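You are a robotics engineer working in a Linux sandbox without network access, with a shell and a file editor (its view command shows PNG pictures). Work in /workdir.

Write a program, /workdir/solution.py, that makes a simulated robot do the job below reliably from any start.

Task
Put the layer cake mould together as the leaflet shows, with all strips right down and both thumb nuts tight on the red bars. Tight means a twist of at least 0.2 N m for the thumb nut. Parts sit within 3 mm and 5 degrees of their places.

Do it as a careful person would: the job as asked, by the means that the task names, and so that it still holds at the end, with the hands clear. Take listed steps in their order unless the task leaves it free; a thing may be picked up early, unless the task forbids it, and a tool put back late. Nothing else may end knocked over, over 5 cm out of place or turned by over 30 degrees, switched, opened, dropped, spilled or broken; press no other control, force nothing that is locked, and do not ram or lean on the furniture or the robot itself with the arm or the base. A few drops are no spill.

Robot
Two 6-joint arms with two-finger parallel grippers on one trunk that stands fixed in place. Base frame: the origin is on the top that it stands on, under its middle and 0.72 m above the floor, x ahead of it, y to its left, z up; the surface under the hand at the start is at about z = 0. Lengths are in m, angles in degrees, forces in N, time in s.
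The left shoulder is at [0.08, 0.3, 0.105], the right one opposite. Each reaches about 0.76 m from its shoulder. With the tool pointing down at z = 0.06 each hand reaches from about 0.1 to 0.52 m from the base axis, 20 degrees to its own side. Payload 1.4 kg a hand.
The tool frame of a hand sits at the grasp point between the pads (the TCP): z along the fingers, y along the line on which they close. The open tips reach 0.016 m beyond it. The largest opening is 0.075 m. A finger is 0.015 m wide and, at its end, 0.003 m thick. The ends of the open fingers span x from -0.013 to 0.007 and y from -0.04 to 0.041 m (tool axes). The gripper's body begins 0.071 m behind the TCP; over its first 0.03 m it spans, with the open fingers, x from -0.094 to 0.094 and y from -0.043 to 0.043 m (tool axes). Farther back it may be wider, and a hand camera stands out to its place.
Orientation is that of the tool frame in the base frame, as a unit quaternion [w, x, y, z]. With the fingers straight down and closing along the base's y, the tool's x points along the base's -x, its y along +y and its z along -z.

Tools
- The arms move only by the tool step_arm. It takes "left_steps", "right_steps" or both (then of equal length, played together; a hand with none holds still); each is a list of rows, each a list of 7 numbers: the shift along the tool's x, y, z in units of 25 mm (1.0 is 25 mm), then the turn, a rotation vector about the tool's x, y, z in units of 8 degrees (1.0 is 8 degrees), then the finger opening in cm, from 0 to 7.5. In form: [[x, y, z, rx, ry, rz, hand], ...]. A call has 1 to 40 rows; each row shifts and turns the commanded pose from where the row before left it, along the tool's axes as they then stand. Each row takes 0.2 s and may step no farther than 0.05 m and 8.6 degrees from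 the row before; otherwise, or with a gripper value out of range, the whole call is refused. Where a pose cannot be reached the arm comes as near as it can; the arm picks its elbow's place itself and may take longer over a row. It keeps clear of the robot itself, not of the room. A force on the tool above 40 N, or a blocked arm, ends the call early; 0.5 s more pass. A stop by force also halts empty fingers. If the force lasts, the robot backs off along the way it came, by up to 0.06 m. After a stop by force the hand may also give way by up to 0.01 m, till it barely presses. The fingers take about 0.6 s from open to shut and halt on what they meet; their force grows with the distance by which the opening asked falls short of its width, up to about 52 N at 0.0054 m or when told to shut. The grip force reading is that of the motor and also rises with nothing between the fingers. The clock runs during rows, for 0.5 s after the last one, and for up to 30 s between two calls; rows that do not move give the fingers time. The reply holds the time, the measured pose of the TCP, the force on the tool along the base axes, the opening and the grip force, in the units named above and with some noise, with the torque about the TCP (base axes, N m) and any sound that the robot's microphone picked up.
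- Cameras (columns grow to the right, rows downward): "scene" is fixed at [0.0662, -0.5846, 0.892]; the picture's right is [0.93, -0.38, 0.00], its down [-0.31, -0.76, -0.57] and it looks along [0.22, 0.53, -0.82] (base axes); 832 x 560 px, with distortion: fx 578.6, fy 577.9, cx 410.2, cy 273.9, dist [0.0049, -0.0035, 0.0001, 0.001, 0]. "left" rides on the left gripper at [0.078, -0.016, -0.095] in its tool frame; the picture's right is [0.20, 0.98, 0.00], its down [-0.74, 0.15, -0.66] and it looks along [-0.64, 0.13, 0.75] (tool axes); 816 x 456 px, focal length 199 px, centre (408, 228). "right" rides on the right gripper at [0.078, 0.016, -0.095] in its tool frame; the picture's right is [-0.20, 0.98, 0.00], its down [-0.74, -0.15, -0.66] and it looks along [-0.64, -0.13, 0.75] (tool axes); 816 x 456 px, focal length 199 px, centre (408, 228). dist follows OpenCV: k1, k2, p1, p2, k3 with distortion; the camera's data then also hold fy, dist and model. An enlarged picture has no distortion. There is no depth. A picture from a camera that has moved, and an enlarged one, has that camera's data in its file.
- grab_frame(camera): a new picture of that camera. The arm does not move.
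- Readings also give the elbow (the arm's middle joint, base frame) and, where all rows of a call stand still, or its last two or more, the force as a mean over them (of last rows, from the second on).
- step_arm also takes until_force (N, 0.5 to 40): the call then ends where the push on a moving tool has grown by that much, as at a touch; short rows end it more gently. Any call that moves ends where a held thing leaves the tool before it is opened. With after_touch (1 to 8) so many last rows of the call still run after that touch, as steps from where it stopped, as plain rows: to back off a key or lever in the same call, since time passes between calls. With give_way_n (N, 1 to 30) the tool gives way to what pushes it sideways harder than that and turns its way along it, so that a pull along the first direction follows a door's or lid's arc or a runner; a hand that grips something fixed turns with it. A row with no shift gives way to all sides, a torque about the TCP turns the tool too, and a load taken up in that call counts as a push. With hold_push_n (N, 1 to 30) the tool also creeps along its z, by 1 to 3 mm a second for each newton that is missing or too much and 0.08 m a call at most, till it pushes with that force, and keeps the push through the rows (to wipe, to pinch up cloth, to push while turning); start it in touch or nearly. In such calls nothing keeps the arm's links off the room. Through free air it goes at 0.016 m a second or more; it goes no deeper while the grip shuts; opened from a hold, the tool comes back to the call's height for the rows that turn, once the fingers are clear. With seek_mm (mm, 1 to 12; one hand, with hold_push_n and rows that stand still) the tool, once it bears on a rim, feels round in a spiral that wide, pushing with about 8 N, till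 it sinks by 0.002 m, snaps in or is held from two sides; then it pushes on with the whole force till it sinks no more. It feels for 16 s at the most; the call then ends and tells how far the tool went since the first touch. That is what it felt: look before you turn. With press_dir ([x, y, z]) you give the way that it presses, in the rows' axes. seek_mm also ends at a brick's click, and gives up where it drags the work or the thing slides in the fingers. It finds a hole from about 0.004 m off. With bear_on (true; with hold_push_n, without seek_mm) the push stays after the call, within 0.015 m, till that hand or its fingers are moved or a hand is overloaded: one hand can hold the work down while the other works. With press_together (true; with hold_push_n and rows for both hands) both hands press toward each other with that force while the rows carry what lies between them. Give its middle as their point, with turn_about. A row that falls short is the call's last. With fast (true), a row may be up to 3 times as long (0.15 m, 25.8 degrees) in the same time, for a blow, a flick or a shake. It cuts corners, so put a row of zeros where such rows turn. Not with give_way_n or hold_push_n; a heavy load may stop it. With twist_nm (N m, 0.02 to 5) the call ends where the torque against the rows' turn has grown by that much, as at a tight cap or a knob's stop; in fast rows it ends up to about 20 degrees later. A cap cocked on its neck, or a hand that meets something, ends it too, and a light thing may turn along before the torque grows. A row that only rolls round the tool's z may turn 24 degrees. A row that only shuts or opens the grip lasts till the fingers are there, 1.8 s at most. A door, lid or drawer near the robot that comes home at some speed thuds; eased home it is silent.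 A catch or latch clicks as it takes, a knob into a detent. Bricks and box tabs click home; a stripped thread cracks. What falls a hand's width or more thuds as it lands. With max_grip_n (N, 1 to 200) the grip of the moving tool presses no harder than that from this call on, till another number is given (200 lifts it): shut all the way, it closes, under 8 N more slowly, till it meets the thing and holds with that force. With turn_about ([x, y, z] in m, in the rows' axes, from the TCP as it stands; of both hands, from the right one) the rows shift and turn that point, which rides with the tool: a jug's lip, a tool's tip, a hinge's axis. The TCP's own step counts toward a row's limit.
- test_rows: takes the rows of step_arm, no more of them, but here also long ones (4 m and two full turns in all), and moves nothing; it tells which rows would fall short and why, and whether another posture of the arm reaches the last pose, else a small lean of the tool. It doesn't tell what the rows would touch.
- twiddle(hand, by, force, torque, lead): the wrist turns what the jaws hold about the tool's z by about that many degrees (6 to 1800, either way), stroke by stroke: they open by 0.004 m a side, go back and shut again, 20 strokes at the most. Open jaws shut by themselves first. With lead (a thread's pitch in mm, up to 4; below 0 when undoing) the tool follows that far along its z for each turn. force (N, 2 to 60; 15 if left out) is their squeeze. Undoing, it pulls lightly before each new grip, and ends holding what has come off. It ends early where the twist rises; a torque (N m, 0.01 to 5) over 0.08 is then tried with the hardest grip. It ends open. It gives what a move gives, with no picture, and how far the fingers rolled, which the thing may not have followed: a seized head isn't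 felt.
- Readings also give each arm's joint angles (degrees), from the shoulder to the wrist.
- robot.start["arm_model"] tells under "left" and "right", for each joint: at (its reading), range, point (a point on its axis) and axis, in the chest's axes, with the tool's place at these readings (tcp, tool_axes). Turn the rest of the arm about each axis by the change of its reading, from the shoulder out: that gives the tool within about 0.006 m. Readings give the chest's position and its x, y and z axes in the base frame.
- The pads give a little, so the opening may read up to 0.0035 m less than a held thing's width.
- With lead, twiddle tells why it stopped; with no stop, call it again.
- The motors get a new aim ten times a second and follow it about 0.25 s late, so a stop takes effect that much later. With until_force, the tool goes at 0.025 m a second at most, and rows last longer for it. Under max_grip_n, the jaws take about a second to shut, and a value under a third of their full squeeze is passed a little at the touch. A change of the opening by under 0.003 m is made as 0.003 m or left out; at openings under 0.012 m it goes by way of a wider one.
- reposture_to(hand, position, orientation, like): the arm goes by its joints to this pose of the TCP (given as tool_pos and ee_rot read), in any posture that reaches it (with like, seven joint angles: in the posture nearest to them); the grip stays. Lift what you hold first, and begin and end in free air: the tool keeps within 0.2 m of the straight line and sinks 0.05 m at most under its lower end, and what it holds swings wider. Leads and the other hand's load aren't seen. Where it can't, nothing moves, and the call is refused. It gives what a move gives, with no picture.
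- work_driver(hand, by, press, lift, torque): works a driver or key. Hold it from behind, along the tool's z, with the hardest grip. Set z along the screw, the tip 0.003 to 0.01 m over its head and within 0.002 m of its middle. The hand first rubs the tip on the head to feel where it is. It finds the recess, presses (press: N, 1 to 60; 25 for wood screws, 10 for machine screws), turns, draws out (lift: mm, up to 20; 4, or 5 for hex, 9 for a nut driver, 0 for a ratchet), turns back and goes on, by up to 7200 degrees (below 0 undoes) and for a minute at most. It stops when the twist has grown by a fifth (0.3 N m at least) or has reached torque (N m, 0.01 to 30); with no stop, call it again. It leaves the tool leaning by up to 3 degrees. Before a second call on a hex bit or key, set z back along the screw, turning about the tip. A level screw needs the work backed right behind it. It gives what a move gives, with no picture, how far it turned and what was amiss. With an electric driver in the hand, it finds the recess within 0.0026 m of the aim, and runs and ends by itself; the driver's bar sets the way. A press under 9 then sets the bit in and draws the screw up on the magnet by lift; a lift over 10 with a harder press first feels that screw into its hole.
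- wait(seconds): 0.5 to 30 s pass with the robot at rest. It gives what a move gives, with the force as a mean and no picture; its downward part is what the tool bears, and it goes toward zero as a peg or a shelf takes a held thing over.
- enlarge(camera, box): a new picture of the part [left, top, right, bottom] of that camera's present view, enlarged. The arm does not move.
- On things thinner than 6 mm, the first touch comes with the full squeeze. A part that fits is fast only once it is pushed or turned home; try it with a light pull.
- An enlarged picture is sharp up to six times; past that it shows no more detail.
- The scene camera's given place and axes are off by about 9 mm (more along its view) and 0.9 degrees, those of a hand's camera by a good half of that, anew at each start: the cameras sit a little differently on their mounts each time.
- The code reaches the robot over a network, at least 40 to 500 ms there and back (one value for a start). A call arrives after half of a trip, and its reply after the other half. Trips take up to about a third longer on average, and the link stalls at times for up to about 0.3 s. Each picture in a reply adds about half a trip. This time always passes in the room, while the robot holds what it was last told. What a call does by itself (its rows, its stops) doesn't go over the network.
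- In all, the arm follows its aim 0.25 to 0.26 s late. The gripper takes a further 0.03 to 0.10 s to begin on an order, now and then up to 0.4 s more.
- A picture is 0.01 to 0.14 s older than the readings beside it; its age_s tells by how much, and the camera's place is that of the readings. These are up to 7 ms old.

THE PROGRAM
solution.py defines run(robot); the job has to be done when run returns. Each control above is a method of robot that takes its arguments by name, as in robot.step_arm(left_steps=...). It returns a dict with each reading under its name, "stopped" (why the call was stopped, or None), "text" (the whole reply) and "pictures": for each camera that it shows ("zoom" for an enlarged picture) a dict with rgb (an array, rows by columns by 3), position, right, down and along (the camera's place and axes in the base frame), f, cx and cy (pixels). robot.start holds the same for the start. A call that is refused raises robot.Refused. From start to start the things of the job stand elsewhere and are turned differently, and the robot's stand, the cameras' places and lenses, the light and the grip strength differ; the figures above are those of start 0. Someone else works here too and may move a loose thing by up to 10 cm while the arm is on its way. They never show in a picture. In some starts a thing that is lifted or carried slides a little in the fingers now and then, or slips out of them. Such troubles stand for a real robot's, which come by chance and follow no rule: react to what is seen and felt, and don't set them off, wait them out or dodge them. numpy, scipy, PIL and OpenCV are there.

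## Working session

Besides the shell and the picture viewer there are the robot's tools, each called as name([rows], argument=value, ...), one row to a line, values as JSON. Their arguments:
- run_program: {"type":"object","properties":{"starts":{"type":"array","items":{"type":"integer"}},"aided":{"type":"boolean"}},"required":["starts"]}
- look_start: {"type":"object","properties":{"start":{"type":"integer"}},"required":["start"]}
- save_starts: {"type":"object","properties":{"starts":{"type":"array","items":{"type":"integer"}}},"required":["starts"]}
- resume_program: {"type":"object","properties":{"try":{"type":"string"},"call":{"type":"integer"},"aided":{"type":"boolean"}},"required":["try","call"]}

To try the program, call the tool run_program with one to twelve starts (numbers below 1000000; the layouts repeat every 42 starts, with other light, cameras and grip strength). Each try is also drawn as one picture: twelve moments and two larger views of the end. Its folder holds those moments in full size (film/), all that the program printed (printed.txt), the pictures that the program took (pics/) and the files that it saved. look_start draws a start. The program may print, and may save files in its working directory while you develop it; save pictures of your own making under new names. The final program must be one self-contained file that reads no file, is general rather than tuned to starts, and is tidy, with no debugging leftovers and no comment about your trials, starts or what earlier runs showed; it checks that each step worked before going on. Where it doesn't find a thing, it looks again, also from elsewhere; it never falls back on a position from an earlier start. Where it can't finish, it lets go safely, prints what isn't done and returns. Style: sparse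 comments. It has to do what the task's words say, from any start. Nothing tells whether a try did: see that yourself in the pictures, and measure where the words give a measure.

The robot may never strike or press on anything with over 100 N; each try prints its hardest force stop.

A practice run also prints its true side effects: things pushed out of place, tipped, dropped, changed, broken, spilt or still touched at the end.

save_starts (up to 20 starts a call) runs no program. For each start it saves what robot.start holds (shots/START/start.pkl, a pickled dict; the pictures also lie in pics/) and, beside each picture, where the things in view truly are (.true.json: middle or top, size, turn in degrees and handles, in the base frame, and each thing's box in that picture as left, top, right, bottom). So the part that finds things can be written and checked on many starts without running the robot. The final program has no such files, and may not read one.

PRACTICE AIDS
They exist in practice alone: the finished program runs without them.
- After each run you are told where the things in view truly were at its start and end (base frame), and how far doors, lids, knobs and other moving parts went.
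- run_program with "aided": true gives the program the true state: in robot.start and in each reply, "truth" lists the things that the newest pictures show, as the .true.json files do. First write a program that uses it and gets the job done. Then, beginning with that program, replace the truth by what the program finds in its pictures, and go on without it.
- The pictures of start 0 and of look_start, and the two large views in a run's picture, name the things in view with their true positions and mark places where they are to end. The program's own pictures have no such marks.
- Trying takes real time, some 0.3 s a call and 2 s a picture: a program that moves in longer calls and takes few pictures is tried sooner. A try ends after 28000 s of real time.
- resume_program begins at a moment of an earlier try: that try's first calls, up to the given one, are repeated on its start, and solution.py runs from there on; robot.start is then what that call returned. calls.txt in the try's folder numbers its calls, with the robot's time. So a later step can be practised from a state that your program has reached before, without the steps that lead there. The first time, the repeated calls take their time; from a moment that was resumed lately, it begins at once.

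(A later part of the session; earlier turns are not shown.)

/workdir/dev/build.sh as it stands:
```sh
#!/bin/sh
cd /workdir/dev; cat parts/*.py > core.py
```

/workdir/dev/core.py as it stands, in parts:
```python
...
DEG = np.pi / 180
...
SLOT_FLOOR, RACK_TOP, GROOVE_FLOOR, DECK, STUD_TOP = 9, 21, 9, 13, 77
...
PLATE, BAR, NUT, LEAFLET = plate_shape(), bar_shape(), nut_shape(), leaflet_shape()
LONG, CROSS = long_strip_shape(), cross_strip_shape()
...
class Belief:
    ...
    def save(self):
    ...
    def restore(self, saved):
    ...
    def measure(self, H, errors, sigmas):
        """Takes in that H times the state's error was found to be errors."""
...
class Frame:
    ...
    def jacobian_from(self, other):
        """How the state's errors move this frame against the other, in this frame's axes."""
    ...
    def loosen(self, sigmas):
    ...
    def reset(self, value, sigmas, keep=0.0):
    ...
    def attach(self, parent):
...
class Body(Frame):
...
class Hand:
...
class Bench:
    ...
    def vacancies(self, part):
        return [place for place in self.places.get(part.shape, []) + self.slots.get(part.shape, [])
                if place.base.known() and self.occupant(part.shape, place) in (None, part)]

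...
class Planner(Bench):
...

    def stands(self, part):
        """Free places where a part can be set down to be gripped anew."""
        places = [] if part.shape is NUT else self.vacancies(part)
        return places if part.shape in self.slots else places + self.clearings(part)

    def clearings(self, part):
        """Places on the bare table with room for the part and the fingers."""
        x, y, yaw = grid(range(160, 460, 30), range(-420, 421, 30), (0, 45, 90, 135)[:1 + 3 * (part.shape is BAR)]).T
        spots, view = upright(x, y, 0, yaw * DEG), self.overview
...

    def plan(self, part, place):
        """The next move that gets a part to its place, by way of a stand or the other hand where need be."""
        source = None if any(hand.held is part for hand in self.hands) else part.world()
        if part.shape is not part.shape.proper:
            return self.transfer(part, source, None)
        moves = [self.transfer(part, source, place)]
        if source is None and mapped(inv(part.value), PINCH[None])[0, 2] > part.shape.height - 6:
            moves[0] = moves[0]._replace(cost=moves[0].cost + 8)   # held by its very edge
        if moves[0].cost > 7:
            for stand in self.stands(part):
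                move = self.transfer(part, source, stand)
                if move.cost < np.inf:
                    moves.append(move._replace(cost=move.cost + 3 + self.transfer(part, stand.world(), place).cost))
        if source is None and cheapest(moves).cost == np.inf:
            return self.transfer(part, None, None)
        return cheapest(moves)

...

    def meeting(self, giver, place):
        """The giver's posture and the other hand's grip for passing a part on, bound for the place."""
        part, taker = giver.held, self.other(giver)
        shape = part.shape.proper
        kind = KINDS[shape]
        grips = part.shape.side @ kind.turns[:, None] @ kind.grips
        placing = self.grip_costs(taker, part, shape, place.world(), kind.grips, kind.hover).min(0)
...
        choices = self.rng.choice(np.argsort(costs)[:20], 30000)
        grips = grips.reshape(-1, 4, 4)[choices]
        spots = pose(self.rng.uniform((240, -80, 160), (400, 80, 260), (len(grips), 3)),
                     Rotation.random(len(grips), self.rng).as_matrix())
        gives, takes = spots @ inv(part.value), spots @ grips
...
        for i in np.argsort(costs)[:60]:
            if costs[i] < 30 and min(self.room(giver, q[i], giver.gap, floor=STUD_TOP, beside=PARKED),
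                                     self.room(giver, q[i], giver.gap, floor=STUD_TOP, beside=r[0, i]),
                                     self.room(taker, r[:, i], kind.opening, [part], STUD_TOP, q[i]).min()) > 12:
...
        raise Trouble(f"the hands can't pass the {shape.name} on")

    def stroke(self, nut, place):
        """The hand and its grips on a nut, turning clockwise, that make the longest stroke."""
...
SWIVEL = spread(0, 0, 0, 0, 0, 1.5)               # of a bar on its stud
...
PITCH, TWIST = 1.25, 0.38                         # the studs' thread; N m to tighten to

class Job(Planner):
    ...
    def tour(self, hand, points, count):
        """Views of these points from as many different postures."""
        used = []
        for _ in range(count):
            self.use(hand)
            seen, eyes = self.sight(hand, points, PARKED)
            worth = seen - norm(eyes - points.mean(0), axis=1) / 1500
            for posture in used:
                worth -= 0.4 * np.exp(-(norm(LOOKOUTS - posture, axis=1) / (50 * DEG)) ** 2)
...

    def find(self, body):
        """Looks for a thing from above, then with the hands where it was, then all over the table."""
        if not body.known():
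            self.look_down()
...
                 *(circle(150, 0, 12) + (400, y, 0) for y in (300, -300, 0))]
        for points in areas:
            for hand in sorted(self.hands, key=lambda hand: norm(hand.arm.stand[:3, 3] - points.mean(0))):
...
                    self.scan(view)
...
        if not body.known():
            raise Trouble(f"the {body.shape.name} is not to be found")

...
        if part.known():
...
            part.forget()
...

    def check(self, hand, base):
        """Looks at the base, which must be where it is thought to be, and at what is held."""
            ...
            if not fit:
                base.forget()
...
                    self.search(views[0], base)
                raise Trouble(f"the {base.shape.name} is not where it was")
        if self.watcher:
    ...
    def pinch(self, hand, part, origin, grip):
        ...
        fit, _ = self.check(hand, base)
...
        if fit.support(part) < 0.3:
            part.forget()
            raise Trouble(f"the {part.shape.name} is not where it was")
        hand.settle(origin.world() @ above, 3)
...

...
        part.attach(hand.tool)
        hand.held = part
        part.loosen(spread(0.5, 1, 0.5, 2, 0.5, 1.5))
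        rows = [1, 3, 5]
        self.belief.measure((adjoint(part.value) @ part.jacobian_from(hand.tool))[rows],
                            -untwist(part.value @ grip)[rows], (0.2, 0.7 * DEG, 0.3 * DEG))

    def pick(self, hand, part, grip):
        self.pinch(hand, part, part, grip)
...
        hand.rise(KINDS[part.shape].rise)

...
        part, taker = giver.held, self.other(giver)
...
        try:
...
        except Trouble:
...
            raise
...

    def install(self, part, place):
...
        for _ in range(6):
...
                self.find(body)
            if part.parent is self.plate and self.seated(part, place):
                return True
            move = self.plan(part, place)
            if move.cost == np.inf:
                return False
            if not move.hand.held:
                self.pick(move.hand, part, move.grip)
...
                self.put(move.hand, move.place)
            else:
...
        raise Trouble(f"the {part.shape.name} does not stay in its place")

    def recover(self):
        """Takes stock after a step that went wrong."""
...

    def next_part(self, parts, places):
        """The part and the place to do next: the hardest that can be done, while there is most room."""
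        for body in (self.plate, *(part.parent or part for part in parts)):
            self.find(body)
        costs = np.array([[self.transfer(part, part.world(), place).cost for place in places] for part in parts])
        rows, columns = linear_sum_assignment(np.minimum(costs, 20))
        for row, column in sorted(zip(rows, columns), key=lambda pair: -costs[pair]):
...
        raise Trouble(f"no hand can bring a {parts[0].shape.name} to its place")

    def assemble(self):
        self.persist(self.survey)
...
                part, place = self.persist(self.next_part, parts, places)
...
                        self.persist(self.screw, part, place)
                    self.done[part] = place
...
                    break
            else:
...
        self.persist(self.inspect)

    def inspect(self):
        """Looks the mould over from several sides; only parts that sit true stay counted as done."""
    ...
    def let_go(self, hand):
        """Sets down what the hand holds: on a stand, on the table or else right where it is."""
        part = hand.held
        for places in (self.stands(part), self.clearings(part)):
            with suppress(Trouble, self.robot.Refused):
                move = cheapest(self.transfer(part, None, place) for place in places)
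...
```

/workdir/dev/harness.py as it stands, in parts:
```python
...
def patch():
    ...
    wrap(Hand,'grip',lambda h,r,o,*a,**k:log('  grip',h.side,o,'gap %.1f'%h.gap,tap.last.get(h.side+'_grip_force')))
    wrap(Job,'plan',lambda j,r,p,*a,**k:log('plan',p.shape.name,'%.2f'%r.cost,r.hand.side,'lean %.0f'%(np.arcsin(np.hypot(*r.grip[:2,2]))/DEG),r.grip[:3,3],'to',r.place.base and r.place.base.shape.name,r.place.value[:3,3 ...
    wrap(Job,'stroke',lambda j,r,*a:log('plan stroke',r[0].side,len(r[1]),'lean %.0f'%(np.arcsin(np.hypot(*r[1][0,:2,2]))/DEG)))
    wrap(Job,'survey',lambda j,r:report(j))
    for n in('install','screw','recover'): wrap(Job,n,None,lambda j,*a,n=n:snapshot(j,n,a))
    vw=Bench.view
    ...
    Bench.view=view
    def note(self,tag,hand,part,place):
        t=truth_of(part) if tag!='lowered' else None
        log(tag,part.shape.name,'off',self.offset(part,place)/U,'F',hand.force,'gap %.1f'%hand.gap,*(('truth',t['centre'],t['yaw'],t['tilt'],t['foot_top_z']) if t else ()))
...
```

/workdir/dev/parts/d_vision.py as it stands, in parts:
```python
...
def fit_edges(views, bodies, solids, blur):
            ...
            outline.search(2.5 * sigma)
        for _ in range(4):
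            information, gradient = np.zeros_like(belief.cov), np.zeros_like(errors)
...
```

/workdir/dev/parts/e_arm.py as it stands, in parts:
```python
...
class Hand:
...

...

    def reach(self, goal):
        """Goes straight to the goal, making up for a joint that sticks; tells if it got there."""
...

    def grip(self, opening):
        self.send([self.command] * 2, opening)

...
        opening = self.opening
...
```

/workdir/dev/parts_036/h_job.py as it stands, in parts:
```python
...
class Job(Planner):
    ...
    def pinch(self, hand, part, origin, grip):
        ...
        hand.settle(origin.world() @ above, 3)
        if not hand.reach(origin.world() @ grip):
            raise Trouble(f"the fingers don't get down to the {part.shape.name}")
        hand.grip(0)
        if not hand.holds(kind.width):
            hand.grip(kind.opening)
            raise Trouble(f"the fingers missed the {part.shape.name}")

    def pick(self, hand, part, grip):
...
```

```bash
cd /workdir/dev; cat > /tmp/e.py <<'EOF'
from ed import *
between('g','    def meeting','    def stroke','''    def passing_costs(self, giver, grips):
        """What each of these grips of the other hand costs by its nearness to the giver's."""
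        fingers = [np.vstack(giver.finger_points(opening) + giver.finger_edges(opening))
                   for opening in (giver.gap, KINDS[giver.held.shape.proper].opening + WIDER)]
        tools = giver.held.value @ grips
        tips = KDTree(fingers[0]).query(mapped(tools, fingers[1]))[0].min(-1)
        centres, radii = GRIPPER[:, :3], GRIPPER[:, 3]
        bodies = norm(mapped(tools, centres)[..., None, :] - centres, axis=-1) - radii - radii[:, None]
        return (15 / np.maximum(np.minimum(tips, bodies.min((-1, -2)) - 20), 1)) ** 2

    def meeting(self, giver, place):
        """The giver's posture and the other hand's grip for passing a part on, bound for the place."""
        part, taker = giver.held, self.other(giver)
        shape = part.shape.proper
        kind = KINDS[shape]
        grips = part.shape.side @ kind.turns[:, None] @ kind.grips
        placing = self.grip_costs(taker, part, shape, place.world(), kind.grips, kind.hover).min(0)
        costs = (kind.costs + np.minimum(placing, 10) + self.passing_costs(giver, grips)).ravel()
        choices = self.rng.choice(np.argsort(costs)[:20], 30000)
        grips = grips.reshape(-1, 4, 4)[choices]
        spots = pose(self.rng.uniform((240, -80, 160), (400, 80, 260), (len(grips), 3)),
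                     Rotation.random(len(grips), self.rng).as_matrix())
        gives, takes = spots @ inv(part.value), spots @ grips
        facing = (gives - takes)[:, 1, 2] * np.sign(taker.arm.stand[1, 3])
        trials = np.argsort(5 * (np.maximum(gives, takes)[:, 2, 2] > 0.2) - facing)[:4000]
        (q, miss), (r, misses) = giver.angles(gives[trials]), taker.angles(takes[trials] @ BACK[:, None])
        costs = costs[choices[trials]] + self.strain(giver, q) + self.strain(taker, r).max(0) + miss + misses.max(0)
        for i in np.argsort(costs)[:60]:
            if costs[i] < 30 and min(self.room(giver, q[i], giver.gap, floor=STUD_TOP, beside=PARKED),
                                     self.room(giver, q[i], giver.gap, floor=STUD_TOP, beside=r[0, i]),
                                     self.room(taker, r[:, i], kind.opening, [part], STUD_TOP, q[i]).min()) > 12:
                return q[i], grips[trials[i]]
        raise Trouble(f"the hands can't pass the {shape.name} on")

''')
sub('e','''    def reach(self, goal):''','''    def withdraw(self, way):
        self.follow(self.straight(self.tool.world() @ upright(z=-way)), 8)

    def reach(self, goal):''')

between('h','    def find(','    def check','''    def find(self, body):
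        """Looks for a thing from above, then with the hands where it was, then all over the table."""
        if not body.known():
            self.look_down()
        areas = [body.last[:3, 3] * (1, 1, 0) + circle(100, 0, 12),
                 *(circle(150, 0, 12) + (400, y, 0) for y in (300, -300, 0))]
        for points in areas:
            for hand in sorted(self.hands, key=lambda hand: norm(hand.arm.stand[:3, 3] - points.mean(0))):
                for view in self.tour(hand, points, 0 if body.known() else 2):
                    self.scan(view)
                    if body.handled and body.value is None:
                        self.spot(view, body)
        if not body.known():
            raise Trouble(f"the {body.shape.name} is not to be found")

    def spot(self, view, part):
        """Finds a lost part in a view, and then once more in an enlargement, which tells its sides apart."""
        self.locate([view, self.overview], part)
        if part.known():
            box = view.camera.box_around(mapped(part.world(), 1.3 * part.shape.points))
            part.forget()
            self.locate([self.look(view.camera, box), self.overview], part)

''')
sub('h','''        self.use(hand)
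        used = []
        for _ in range(count):
''','''        used = []
        for _ in range(count):
            self.use(hand)
''')
sub('h','''                base.forget()
                self.search(views[0], base)
''','''                base.forget()
                if not base.handled:
                    self.search(views[0], base)
''')
sub('h','''        if fit.support(part) < 0.3:
''','''        part.handled = True
        if fit.support(part) < 0.3:
''')
sub('h','''        if not hand.reach(origin.world() @ grip):
            raise Trouble(f"the fingers don't get down to the {part.shape.name}")
        hand.grip(0)
        if not hand.holds(kind.width):
            hand.grip(kind.opening)
            raise Trouble(f"the fingers missed the {part.shape.name}")
''','''        hand.clasp(origin.world() @ raised(grip, -kind.press)[0], kind.width, part.shape.name)
''')
sub('e','''    def grip(self, opening):
        self.send([self.command] * 2, opening)
''','''    def grip(self, opening):
        self.send([self.command] * 2, opening)

    def clasp(self, goal, width, name):
        """Goes to the goal and shuts the fingers on a thing of this width."""
        opening = self.opening
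        if not self.reach(goal):
            raise Trouble(f"the fingers don't get to the {name}")
        self.grip(0)
        if not self.holds(width):
            self.grip(opening)
            raise Trouble(f"the fingers missed the {name}")
''')
between('h','    def pick','    def aim','''    def take(self, hand, part, grip):
        """Notes that the fingers hold a part, which they have drawn true to their pads."""
        part.attach(hand.tool)
        hand.held = part
        part.loosen(spread(0.5, 1, 0.5, 2, 0.5, 1.5))
        rows = [1, 3, 5]
        self.belief.measure((adjoint(part.value) @ part.jacobian_from(hand.tool))[rows],
                            -untwist(part.value @ grip)[rows], (0.2, 0.7 * DEG, 0.3 * DEG))

    def pick(self, hand, part, grip):
        self.pinch(hand, part, part, grip)
        self.take(hand, part, grip)
        hand.rise(KINDS[part.shape].rise)

    def hand_over(self, giver, place):
        """Passes a part in the air to the other hand, which takes it the right way up."""
        part, taker = giver.held, self.other(giver)
        proper, side = part.shape.proper, part.shape.side
        self.use(giver)
        giver.rise(max(0, 70 - giver.tool.world()[2, 3]))
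        self.check(giver, None)
        posture, grip = self.meeting(giver, place)
        self.travel(giver, posture)
        taker.opening = KINDS[proper].opening + WIDER
        self.travel(taker, taker.angles(part.world() @ grip @ BACK[2])[0])
        try:
            for back in BACK[:0:-1]:
                taker.settle(part.world() @ grip @ back, 3)
                if not giver.holds(KINDS[part.shape].width):
                    raise Trouble(f"the {proper.name} has slipped out")
                if not self.track([self.look(taker.camera)], part, ACROSS, 2 * ACROSS):
                    raise Trouble(f"the {proper.name} can't be made out in the other hand")
            taker.settle(part.world() @ grip @ BACK[1], 2)
            taker.clasp(part.world() @ grip, KINDS[proper].width, proper.name)
        except Trouble:
            part.loosen(3 * ACROSS)
            taker.withdraw(45)
            raise
        giver.grip(KINDS[part.shape].opening + WIDER)
        giver.held, part.shape = None, proper
        part.reset(part.value @ side, ACROSS / 2)
        self.take(taker, part, inv(side) @ grip)
        giver.withdraw(50)

''')
sub('h','''PITCH, TWIST''','''ACROSS = spread(3, 3, 3, 1, 1, 1)                 # of a part in one hand as the other sees it
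PITCH, TWIST''')
between('h','    def install','    def recover','''    def install(self, part, place):
        """Moves a part until it sits in its place. False if it has come to lie where no hand gets at it."""
        for _ in range(6):
            for body in (self.plate, part.parent if isinstance(part.parent, Body) else part, part):
                self.find(body)
            if part.parent is self.plate and self.seated(part, place):
                return True
            move = self.plan(part, place)
            if move.cost == np.inf:
                return False
            if not move.hand.held:
                self.pick(move.hand, part, move.grip)
            if move.place:
                self.put(move.hand, move.place)
            else:
                self.hand_over(move.hand, place)
        raise Trouble(f"the {part.shape.name} does not stay in its place")

''')
between('h','    def next_part','    def inspect','''    def next_part(self, parts, places):
        """The part and the place to do next: the hardest that can be done, while there is most room."""
        for body in (self.plate, *(part.parent or part for part in parts)):
            self.find(body)
        costs = np.array([[self.transfer(part, part.world(), place).cost for place in places] for part in parts])
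        rows, columns = linear_sum_assignment(np.minimum(costs, 20))
        for row, column in sorted(zip(rows, columns), key=lambda pair: -costs[pair]):
            if self.plan(parts[row], places[column]).cost < np.inf:
                return parts[row], places[column]
        raise Trouble(f"no hand can bring a {parts[0].shape.name} to its place")

    def assemble(self):
        self.persist(self.survey)
        for shape, group in ((LONG, self.longs), (CROSS, self.crosses), (BAR, self.bars), (NUT, self.nuts)):
            parts, places = list(group), self.places[shape]
            for _ in range(3 * len(group)):
                part, place = self.persist(self.next_part, parts, places)
                if self.persist(self.install, part, place):
                    if shape is NUT:
                        self.persist(self.screw, part, place)
                    self.done[part] = place
                    parts.remove(part)
                    places = [other for other in places if other is not place]
                if not parts:
                    break
            else:
                raise Trouble(f"a {shape.name} can't be got at")
        self.persist(self.inspect)

''')
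EOF
PYTHONPATH=/workdir/dev python /tmp/e.py; ./build.sh; cd /workdir/tmp; sed -i 's/range(4)/range(2)/' g1.py; python g1.py 0
```

```text
FLAT_LONG left [-22.   0.  20.] lean 30 q [54.  7. 78. 64. 70. 47.] r [ 35. -44. 128.  34.  66.  31.] strain 0.0 0.0 miss 0.0 [-32.   0.  43.] lean 15 3s
FLAT_LONG right [23. -0. 20.] lean 20 q [ 73.  -8. 108.  63. 112. -80.] r [ 37.  21.  84.  49.  23. -11.] strain 0.0 0.1 miss 0.0 [-16.   0.  44.] lean 0 2s
FLAT_CROSS left [-3.  0. 21.] lean 15 q [ 74.  -1.  95.  63. 110. -89.] r [ 25.   4. 107.  31.  28.  33.] strain 0.0 0.0 miss 0.0 [42. -0. 42.] lean 10 2s
FLAT_CROSS right [-44.   0.  21.] lean 5 q [ 66. -13. 113.  40. 121. -98.] r [ 30.  -3. 108.  32.  38.  12.] strain 0.1 0.0 miss 0.0 [ 4.  0. 41.] lean 15 3s
TIPPED_BAR left [40.  0. 24.] lean 0 q [ 73. -11. 117.  27. 127. -99.] r [ 29. -17. 121.  25.  44.   7.] strain 0.1 0.0 miss 0.0 [-15.   0.  19.] lean 20 3s
TIPPED_BAR right [37.  0. 24.] lean 15 q [39. 18. 87. 49. 50. 66.] r [ 19.  -5. 112.  40.  49.  31.] strain 0.0 0.0 miss 0.0 [17.  0. 18.] lean 30 3s
UPTURNED_BAR left [42. -0. 19.] lean 10 q [ 34. -44. 136.   9.  44. -28.] r [ 42. -19. 139. -27.  37. -22.] strain 0.0 0.0 miss 0.0 [-0.  0. 20.] lean 0 2s
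UPTURNED_BAR right [40.  0. 19.] lean 0 q [ 23.  -8. 146. -52.  34.  86.] r [ 25.   5. 130. -45.  29.  83.] strain 0.1 0.0 miss 0.0 [ 4.  0. 19.] lean 15 2s
TIPPED_NUT left [ 2. -0. 35.] lean 10 q [ 72. -14. 119.  20. 122.  62.] r [ 21. -25. 132.  36.  46.  89.] strain 0.0 0.0 miss 0.0 [ 0.  0. 20.] lean 0 3s
TIPPED_NUT right [ 0.  0. 35.] lean 0 q [ 67. -20. 141. -10. 129.  49.] r [ 22.  -4. 130.  14.  34.  87.] strain 0.0 0.0 miss 0.0 [ 1. -3. 20.] lean 15 3s
UPTURNED_NUT left [-0. -4. 19.] lean 15 q [ 10.  -4. 129. -27.  26.  61.] r [ 32.   4. 118. -31.  34. -21.] strain 0.0 0.0 miss 0.0 [ 2. -0. 20.] lean 10 3s
UPTURNED_NUT right [ 3. -0. 20.] lean 15 q [ 25. -13. 135. -23.  28.  20.] r [ 27.  -7. 130.  -4.  34.  92.] strain 0.0 0.0 miss 0.0 [-0. -4. 19.] lean 15 3s
long strip left [-24.   0.  43.] the hands can't pass the long strip on
long strip right [-28.   0.  44.] the hands can't pass the long strip on
cross strip left [-1.  0. 42.] the hands can't pass the cross strip on
cross strip right [-1.  0. 42.] the hands can't pass the cross strip on
clamp bar left [ 5.  0. 19.] the hands can't pass the clamp bar on
clamp bar right [10.  0. 20.] the hands can't pass the clamp bar on
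thumb nut left [ 2.  3. 19.] the hands can't pass the thumb nut on
thumb nut right [ 0.  3. 20.] the hands can't pass the thumb nut on
[-143.  -83.   38.  -83.    7. -113.] [168. 113. 170.  83. 173. 113.]
```

```bash
cd /workdir/dev; cat > /tmp/e.py <<'EOF'
from ed import *
between('g','    def passing_costs','    def meeting','''    def passing_costs(self, giver, grips):
        """What each of these grips of the other hand costs by its nearness to the giver's fingers."""
        given, taken = (np.vstack(giver.finger_points(opening) + giver.finger_edges(opening))
                        for opening in (giver.gap, KINDS[giver.held.shape.proper].opening + WIDER))
        gaps = KDTree(given).query(mapped(giver.held.value @ grips, taken))[0].min(-1)
        return (15 / np.maximum(gaps, 1)) ** 2

''')
between('g','    def plan','    def passing_costs','''    def plan(self, part, place):
        """The next move that gets a part to its place, by way of a stand or the other hand where need be."""
        source = None if any(hand.held is part for hand in self.hands) else part.world()
        if part.shape is not part.shape.proper:
            return self.transfer(part, source, None)
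        best = self.transfer(part, source, place)
        if source is None and mapped(inv(part.value), PINCH[None])[0, 2] > part.shape.height - 6:
            best = best._replace(cost=best.cost + 8)   # held by its very edge
        for stand in self.stands(part) if best.cost > 7 else []:
            toll = 3 if stand.base or part.shape not in self.slots else 12   # a strip on the table may topple
            move = self.transfer(part, source, stand) if toll < best.cost else Move(np.inf)
            if move.cost + toll < best.cost:
                cost = move.cost + toll + self.transfer(part, stand.world(), place).cost
                best = cheapest([best, move._replace(cost=cost)])
        return best

''')
between('g','    def stands','    def clearings','''    def stands(self, part):
        """Free places where a part can be set down to be gripped anew."""
        return ([] if part.shape is NUT else self.vacancies(part)) + self.clearings(part)

''')
sub('g','''[:1 + 3 * (part.shape is BAR)]''','''[:1 if part.shape is NUT else 4]''')
sub('h','''            if move.cost == np.inf:
                return False
''','''            if move.cost == np.inf:
                if any(hand.held for hand in self.hands):
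                    raise Trouble(f"the {part.shape.name} can't be set down as it is held")
                return False
''')
sub('h','''        giver.rise(max(0, 70 - giver.tool.world()[2, 3]))
''','')
sub('h','''        for places in (self.stands(part), self.clearings(part)):
''','''        for places in (self.vacancies(part), self.clearings(part)):
''')
sub('h','''"""Sets down what the hand holds: on a stand, on the table''','''"""Sets down what the hand holds: in a free place, on the table''')
sub('f','''        return [place for place in self.places.get(part.shape, []) + self.slots.get(part.shape, [])
''','''        """The free places and slots that would take a part."""
        return [place for place in self.places.get(part.shape, []) + self.slots.get(part.shape, [])
''')
EOF
PYTHONPATH=/workdir/dev python /tmp/e.py; grep -n "def let_go" -A16 parts/h_job.py; python - <<'EOF'
s=open('/workdir/dev/harness.py').read()
s=s.replace("""    wrap(Job,'plan',lambda j,r,p,*a,**k:log('plan',p.shape.name,'%.2f'%r.cost,r.hand.side,'lean %.0f'%(np.arcsin(np.hypot(*r.grip[:2,2]))/DEG),r.grip[:3,3],'to',r.place.base and r.place.base.shape.name,r.place.value[:3,3]))
""","""    wrap(Job,'plan',lambda j,r,p,*a,**k:log('plan',sname(p.shape),'%.2f'%r.cost,*((r.hand.side,'lean %.0f'%(np.arcsin(min(1,np.hypot(*r.grip[:2,2])))/DEG),r.grip[:3,3]) if r.hand else ()),'to',*((r.place.base and r.place.base.shape.name,r.place.value[:3,3]) if r.place else ())))
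    wrap(Job,'meeting',lambda j,r,*a:log('plan meeting',r[0]/DEG,r[1][:3,3]))
    def located(j,r,views,part):
        if not part.known(): return log('located NOT',part.shape.name)
        t=truth_of(part);W=part.world()@part.shape.side
        log('located',sname(part.shape),part.parent and part.parent.shape.name,mapped(W,np.array([[0,0,part.shape.proper.height/2]]))[0],'tilt %.0f'%(np.arccos(np.clip(W[2,2],-1,1))/DEG),'truth',t and (t['centre'],t['tilt']))
        sv=j.belief.save();f=fe(views,[part],j.bodies(),.8);overlay(views[0],f.outlines,'located');j.belief.restore(sv)
    wrap(Job,'locate',located)
""")
s=s.replace("""    def note(self,tag,hand,part,place):
""","""    def note(self,tag,hand,part,place=None):
        if tag=='guess': return
""").replace("for n in('install','screw','recover')","for n in('install','screw','recover','hand_over')")
s+='''
def inject(drops,side=5.0):
    """drops: {shape: pick number}; emulates a slip on the way up"""
    import re
    rng=np.random.default_rng(int(re.findall(r'start(\\d+)',os.getcwd())[0]))
    pk=Job.pick;count={}
    def pick(job,hand,part,grip):
        pk(job,hand,part,grip)
        count[part.shape]=count.get(part.shape,0)+1
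        if drops.get(part.shape)==count[part.shape]:
            hand.follow(job.column(hand,hand.arm.q,rng.uniform(120,150)),25)
            hand.follow(hand.straight(hand.tool.world()@upright(rng.normal()*2,rng.choice((-1,1))*side)),10)
            hand.grip(hand.gap+9);hand.grip(0)
            raise Trouble('injected slip')
    Job.pick=pick
'''
open('/workdir/dev/harness.py','w').write(s)
EOF
./build.sh; cd /workdir; cat > solution.py <<'EOF'
import sys; sys.path.insert(0,'/workdir/dev')
import harness as H
import core
from core import *
def body(robot):
    H.inject({LONG:2,CROSS:1},7)
    np_=Job.next_part
    def next_part(job,parts,places):
        if parts[0].shape is BAR: raise SystemError('stop here')
        return np_(job,parts,places)
    Job.next_part=next_part
    core.run(robot)
def run(robot): H.start(robot,body)
EOF
```

```text
430:    def let_go(self, hand):
431-        """Sets down what the hand holds: in a free place, on the table or else right where it is."""
432-        part = hand.held
433-        for places in (self.vacancies(part), self.clearings(part)):
434-            with suppress(Trouble, self.robot.Refused):
435-                move = cheapest(self.transfer(part, None, place) for place in places)
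436-                if hand.held and move.cost < np.inf:
437-                    self.put(hand, move.place)
438-        if hand.held:
439-            with suppress(Trouble, self.robot.Refused):
440-                hand.follow(hand.straight(raised(hand.tool.world(), -part.world()[2, 3])[0]), 5, free=False, until_force=12)
441-            hand.grip(KINDS[part.shape].opening)
442-            hand.held = None
443-
444-    def finish(self):
445-        """Gets the hands clear and tells what is not done."""
446-        for hand in sorted(self.hands, key=lambda hand: hand is not self.active):
```

run_program(starts=[34,37,38,39,40,41], aided=true)

```text
start 34: the program ran to its end; ended at 447 s after 295 calls; force stops 0; side effects: none; picture: runs/038_start34/film.png
truly, at the start (base frame, m): mould base plate middle [0.313, 0.041, 0.039], turned -2.0 degrees; long mould strip middle [0.212, 0.317, 0.031], turned -91.0 degrees; long mould strip middle [0.252, 0.316, 0.031], turned -91.0 degrees; long mould strip middle [0.292, 0.315, 0.031], turned -91.0 degrees; long mould strip middle [0.332, 0.314, 0.031], turned -91.0 degrees; cross mould strip middle [0.203, -0.168, 0.029], turned -100.0 degrees; cross mould strip middle [0.242, -0.175, 0.029], turned -100.0 degrees; cross mould strip middle [0.282, -0.182, 0.029], turned -100.0 degrees; clamp bar middle [0.37, -0.209, 0.008], turned -106.0 degrees; clamp bar middle [0.448, -0.289, 0.008], turned -98.0 degrees; thumb nut middle [0.521, 0.135, 0.008], turned 112.0 degrees; thumb nut middle [0.481, 0.327, 0.008], turned -8.0 degrees; long strip holder middle [0.272, 0.316, 0.011], turned -91.0 degrees; cross strip holder middle [0.242, -0.175, 0.011], turned -100.0 degrees; sieve middle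 [0.67, -0.44, 0.046], turned -100.0 degrees; leaflet middle [0.664, -0.014, 0.133], turned -92.0 degrees
truly, at the end (base frame, m): mould base plate middle [0.313, 0.041, 0.039], turned -2.0 degrees; long mould strip middle [0.313, 0.018, 0.031], turned -2.0 degrees; long mould strip middle [0.311, -0.026, 0.031], turned 178.0 degrees; long mould strip middle [0.313, 0.064, 0.031], turned -2.0 degrees; long mould strip middle [0.315, 0.109, 0.031], turned 178.0 degrees; cross mould strip middle [0.202, -0.167, 0.029], turned -100.0 degrees; cross mould strip middle [0.225, -0.172, 0.024], turned -100.0 degrees; cross mould strip middle [0.282, -0.182, 0.029], turned -100.0 degrees; clamp bar middle [0.37, -0.209, 0.008], turned -106.0 degrees; clamp bar middle [0.448, -0.289, 0.008], turned -98.0 degrees; thumb nut middle [0.521, 0.135, 0.008], turned 112.0 degrees; thumb nut middle [0.481, 0.327, 0.008], turned -8.0 degrees; long strip holder middle [0.271, 0.316, 0.011], turned -91.0 degrees; cross strip holder middle [0.242, -0.175, 0.011], turned -100.0 degrees
calls 295 pics 87 clock 447.2 real 523 cpu 86

start 37: the program ran to its end; ended at 196 s after 136 calls; force stops 0; side effects: none; picture: runs/038_start37/film.png
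truly, at the start (base frame, m): mould base plate middle [0.231, 0.021, 0.039], turned 20.0 degrees; long mould strip middle [0.187, 0.328, 0.031], turned -64.0 degrees; long mould strip middle [0.223, 0.346, 0.031], turned -64.0 degrees; long mould strip middle [0.259, 0.364, 0.031], turned -64.0 degrees; long mould strip middle [0.295, 0.382, 0.031], turned -64.0 degrees; cross mould strip middle [0.169, -0.225, 0.029], turned -85.0 degrees; cross mould strip middle [0.209, -0.222, 0.029], turned -85.0 degrees; cross mould strip middle [0.248, -0.218, 0.029], turned -85.0 degrees; clamp bar middle [0.359, -0.204, 0.008], turned -94.0 degrees; clamp bar middle [0.453, -0.258, 0.008], turned 94.0 degrees; thumb nut middle [0.509, 0.217, 0.008], turned 137.0 degrees; thumb nut middle [0.45, 0.319, 0.008], turned -93.0 degrees; long strip holder middle [0.241, 0.355, 0.011], turned -64.0 degrees; cross strip holder middle [0.209, -0.222, 0.011], turned -85.0 degrees; sieve middle [0.67, -0.39, 0.046], turned -100.0 degrees; leaflet middle [0.675, 0.039, 0.133], turned -85.0 degrees
truly, at the end (base frame, m): mould base plate middle [0.231, 0.021, 0.039], turned 20.0 degrees; long mould strip middle [0.39, 0.051, 0.009], turned 125.0 degrees; long mould strip middle [0.223, 0.346, 0.031], turned -64.0 degrees; long mould strip middle [0.259, 0.364, 0.031], turned -64.0 degrees; long mould strip middle [0.207, 0.084, 0.031], turned 20.0 degrees; cross mould strip middle [0.169, -0.225, 0.029], turned -85.0 degrees; cross mould strip middle [0.209, -0.222, 0.029], turned -85.0 degrees; cross mould strip middle [0.248, -0.218, 0.029], turned -85.0 degrees; clamp bar middle [0.359, -0.204, 0.008], turned -94.0 degrees; clamp bar middle [0.453, -0.258, 0.008], turned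 94.0 degrees; thumb nut middle [0.509, 0.217, 0.008], turned 137.0 degrees; thumb nut middle [0.45, 0.319, 0.008], turned -93.0 degrees; long strip holder middle [0.241, 0.355, 0.011], turned -64.0 degrees; cross strip holder middle [0.209, -0.222, 0.011], turned -85.0 degrees
calls 136 pics 35 clock 196.3 real 255 cpu 46

start 38: the program ran to its end; ended at 588 s after 329 calls; force stops 0; side effects: none; picture: runs/038_start38/film.png
truly, at the start (base frame, m): mould base plate middle [0.352, 0.056, 0.039], turned -157.0 degrees; long mould strip middle [0.163, 0.348, 0.031], turned -98.0 degrees; long mould strip middle [0.203, 0.343, 0.031], turned -98.0 degrees; long mould strip middle [0.242, 0.337, 0.031], turned -98.0 degrees; long mould strip middle [0.282, 0.331, 0.031], turned -98.0 degrees; cross mould strip middle [0.169, -0.214, 0.029], turned -83.0 degrees; cross mould strip middle [0.209, -0.209, 0.029], turned -83.0 degrees; cross mould strip middle [0.248, -0.204, 0.029], turned -83.0 degrees; clamp bar middle [0.342, -0.214, 0.008], turned -64.0 degrees; clamp bar middle [0.419, -0.233, 0.008], turned 89.0 degrees; thumb nut middle [0.423, 0.241, 0.008], turned -76.0 degrees; thumb nut middle [0.467, 0.308, 0.008], turned 152.0 degrees; long strip holder middle [0.222, 0.34, 0.011], turned -98.0 degrees; cross strip holder middle [0.209, -0.209, 0.011], turned -83.0 degrees; sieve middle [0.67, -0.39, 0.046], turned -100.0 degrees; leaflet middle [0.672, 0.036, 0.133], turned -86.0 degrees
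truly, at the end (base frame, m): mould base plate middle [0.352, 0.056, 0.039], turned -157.0 degrees; long mould strip middle [0.379, -0.006, 0.031], turned 23.0 degrees; long mould strip middle [0.36, 0.035, 0.031], turned -157.0 degrees; long mould strip middle [0.343, 0.077, 0.031], turned -157.0 degrees; long mould strip middle [0.325, 0.118, 0.031], turned 23.0 degrees; cross mould strip middle [0.166, -0.214, 0.029], turned -83.0 degrees; cross mould strip middle [0.189, -0.213, 0.024], turned -83.0 degrees; cross mould strip middle [0.246, -0.205, 0.029], turned -83.0 degrees; clamp bar middle [0.342, -0.214, 0.008], turned -64.0 degrees; clamp bar middle [0.419, -0.233, 0.008], turned 89.0 degrees; thumb nut middle [0.423, 0.241, 0.008], turned -76.0 degrees; thumb nut middle [0.467, 0.308, 0.008], turned 152.0 degrees; long strip holder middle [0.222, 0.34, 0.011], turned -98.0 degrees; cross strip holder middle [0.206, -0.21, 0.011], turned -83.0 degrees
calls 328 pics 93 clock 587.5 real 671 cpu 93

start 39: the program ran to its end; ended at 296 s after 217 calls; force stops 0; side effects: none; picture: runs/038_start39/film.png
truly, at the start (base frame, m): mould base plate middle [0.349, 0.051, 0.039], turned 16.0 degrees; long mould strip middle [0.197, 0.343, 0.031], turned -88.0 degrees; long mould strip middle [0.237, 0.344, 0.031], turned -88.0 degrees; long mould strip middle [0.277, 0.345, 0.031], turned -88.0 degrees; long mould strip middle [0.317, 0.346, 0.031], turned -88.0 degrees; cross mould strip middle [0.17, -0.23, 0.029], turned -76.0 degrees; cross mould strip middle [0.208, -0.22, 0.029], turned -76.0 degrees; cross mould strip middle [0.247, -0.211, 0.029], turned -76.0 degrees; clamp bar middle [0.336, -0.193, 0.008],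 turned -81.0 degrees; clamp bar middle [0.443, -0.172, 0.008], turned -108.0 degrees; thumb nut middle [0.402, 0.277, 0.008], turned 139.0 degrees; thumb nut middle [0.471, 0.27, 0.008], turned -122.0 degrees; long strip holder middle [0.257, 0.345, 0.011], turned -88.0 degrees; cross strip holder middle [0.208, -0.22, 0.011], turned -76.0 degrees; sieve middle [0.67, -0.39, 0.046], turned -100.0 degrees; leaflet middle [0.657, 0.109, 0.133], turned -79.0 degrees
truly, at the end (base frame, m): mould base plate middle [0.349, 0.051, 0.039], turned 16.0 degrees; long mould strip middle [0.2, 0.344, 0.031], turned -89.0 degrees; long mould strip middle [0.242, 0.345, 0.031], turned -89.0 degrees; long mould strip middle [0.274, 0.346, 0.043], turned -88.0 degrees; long mould strip middle [0.308, 0.34, 0.024], turned -88.0 degrees; cross mould strip middle [0.17, -0.23, 0.029], turned -76.0 degrees; cross mould strip middle [0.208, -0.22, 0.029], turned -76.0 degrees; cross mould strip middle [0.247, -0.211, 0.029], turned -76.0 degrees; clamp bar middle [0.336, -0.193, 0.008], turned -81.0 degrees; clamp bar middle [0.443, -0.172, 0.008], turned -108.0 degrees; thumb nut middle [0.402, 0.277, 0.008], turned 139.0 degrees; thumb nut middle [0.471, 0.27, 0.008], turned -122.0 degrees; long strip holder middle [0.262, 0.345, 0.011], turned -89.0 degrees; cross strip holder middle [0.208, -0.22, 0.011], turned -76.0 degrees
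calls 217 pics 54 clock 296.2 real 336 cpu 62

start 40: the program ran to its end; ended at 840 s after 570 calls; force stops 0; side effects: none; picture: runs/038_start40/film.png
truly, at the start (base frame, m): mould base plate middle [0.273, -0.163, 0.039], turned -112.0 degrees; long mould strip middle [0.182, 0.107, 0.031], turned -74.0 degrees; long mould strip middle [0.22, 0.118, 0.031], turned -74.0 degrees; long mould strip middle [0.259, 0.129, 0.031], turned -74.0 degrees; long mould strip middle [0.297, 0.14, 0.031], turned -74.0 degrees; cross mould strip middle [0.227, -0.448, 0.029], turned -64.0 degrees; cross mould strip middle [0.262, -0.43, 0.029], turned -64.0 degrees; cross mould strip middle [0.298, -0.413, 0.029], turned -64.0 degrees; clamp bar middle [0.396, -0.435, 0.008], turned 92.0 degrees; clamp bar middle [0.468, -0.324, 0.008], turned 79.0 degrees; thumb nut middle [0.441, -0.019, 0.008], turned 84.0 degrees; thumb nut middle [0.438, 0.034, 0.008], turned 0.0 degrees; cross strip holder middle [0.262, -0.43, 0.011], turned -64.0 degrees; long strip holder middle [0.239, 0.123, 0.011], turned -74.0 degrees; leaflet middle [0.651, -0.131, 0.133], turned -90.0 degrees; sieve middle [0.67, -0.59, 0.046], turned -100.0 degrees
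truly, at the end (base frame, m): mould base plate middle [0.273, -0.163, 0.039], turned -112.0 degrees; long mould strip middle [0.26, -0.157, 0.03], turned -112.0 degrees; long mould strip middle [0.311, -0.178, 0.016], turned -112.0 degrees; long mould strip middle [0.373, -0.202, 0.01], turned -112.0 degrees; long mould strip middle [0.228, -0.145, 0.016], turned -112.0 degrees; cross mould strip middle [0.318, 0.34, 0.003], turned -46.0 degrees; cross mould strip middle [0.262, -0.43, 0.029], turned -64.0 degrees; cross mould strip middle [0.298, -0.413, 0.029], turned -64.0 degrees; clamp bar middle [0.396, -0.435, 0.008], turned 92.0 degrees; clamp bar middle [0.468, -0.324, 0.008], turned 79.0 degrees; thumb nut middle [0.441, -0.019, 0.008], turned 84.0 degrees; thumb nut middle [0.438, 0.034, 0.008], turned 0.0 degrees; cross strip holder middle [0.262, -0.43, 0.011], turned -64.0 degrees; long strip holder middle [0.239, 0.123, 0.011], turned -74.0 degrees
calls 566 pics 164 clock 840.4 real 1045 cpu 192

start 41: the program ran to its end; ended at 234 s after 182 calls; force stops 0; side effects: none; picture: runs/038_start41/film.png
truly, at the start (base frame, m): mould base plate middle [0.262, 0.047, 0.039], turned 176.0 degrees; long mould strip middle [0.214, 0.334, 0.031], turned -89.0 degrees; long mould strip middle [0.254, 0.335, 0.031], turned -89.0 degrees; long mould strip middle [0.294, 0.335, 0.031], turned -89.0 degrees; long mould strip middle [0.334, 0.336, 0.031], turned -89.0 degrees; cross mould strip middle [0.23, -0.192, 0.029], turned -121.0 degrees; cross mould strip middle [0.264, -0.212, 0.029], turned -121.0 degrees; cross mould strip middle [0.298, -0.233, 0.029], turned -121.0 degrees; clamp bar middle [0.412, -0.295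, 0.008], turned -82.0 degrees; clamp bar middle [0.48, 0.015, 0.008], turned -114.0 degrees; thumb nut middle [0.472, 0.179, 0.008], turned 120.0 degrees; thumb nut middle [0.535, 0.308, 0.008], turned 109.0 degrees; long strip holder middle [0.274, 0.335, 0.011], turned -89.0 degrees; cross strip holder middle [0.264, -0.212, 0.011], turned -121.0 degrees; sieve middle [0.67, -0.39, 0.046], turned -100.0 degrees; leaflet middle [0.681, 0.137, 0.133], turned -93.0 degrees
truly, at the end (base frame, m): mould base plate middle [0.262, 0.047, 0.039], turned 176.0 degrees; long mould strip middle [0.266, 0.114, 0.031], turned 176.0 degrees; long mould strip middle [0.263, 0.069, 0.031], turned -4.0 degrees; long mould strip middle [0.286, 0.332, 0.043], turned -90.0 degrees; long mould strip middle [0.257, -0.02, 0.031], turned -4.0 degrees; cross mould strip middle [0.23, -0.192, 0.029], turned -121.0 degrees; cross mould strip middle [0.264, -0.212, 0.029], turned -121.0 degrees; cross mould strip middle [0.298, -0.233, 0.029], turned -121.0 degrees; clamp bar middle [0.412, -0.295, 0.008], turned -82.0 degrees; clamp bar middle [0.48, 0.015, 0.008], turned -114.0 degrees; thumb nut middle [0.472, 0.179, 0.008], turned 120.0 degrees; thumb nut middle [0.535, 0.308, 0.008], turned 109.0 degrees; long strip holder middle [0.274, 0.335, 0.011], turned -89.0 degrees; cross strip holder middle [0.264, -0.212, 0.011], turned -121.0 degrees
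calls 182 pics 54 clock 234.0 real 293 cpu 52
```

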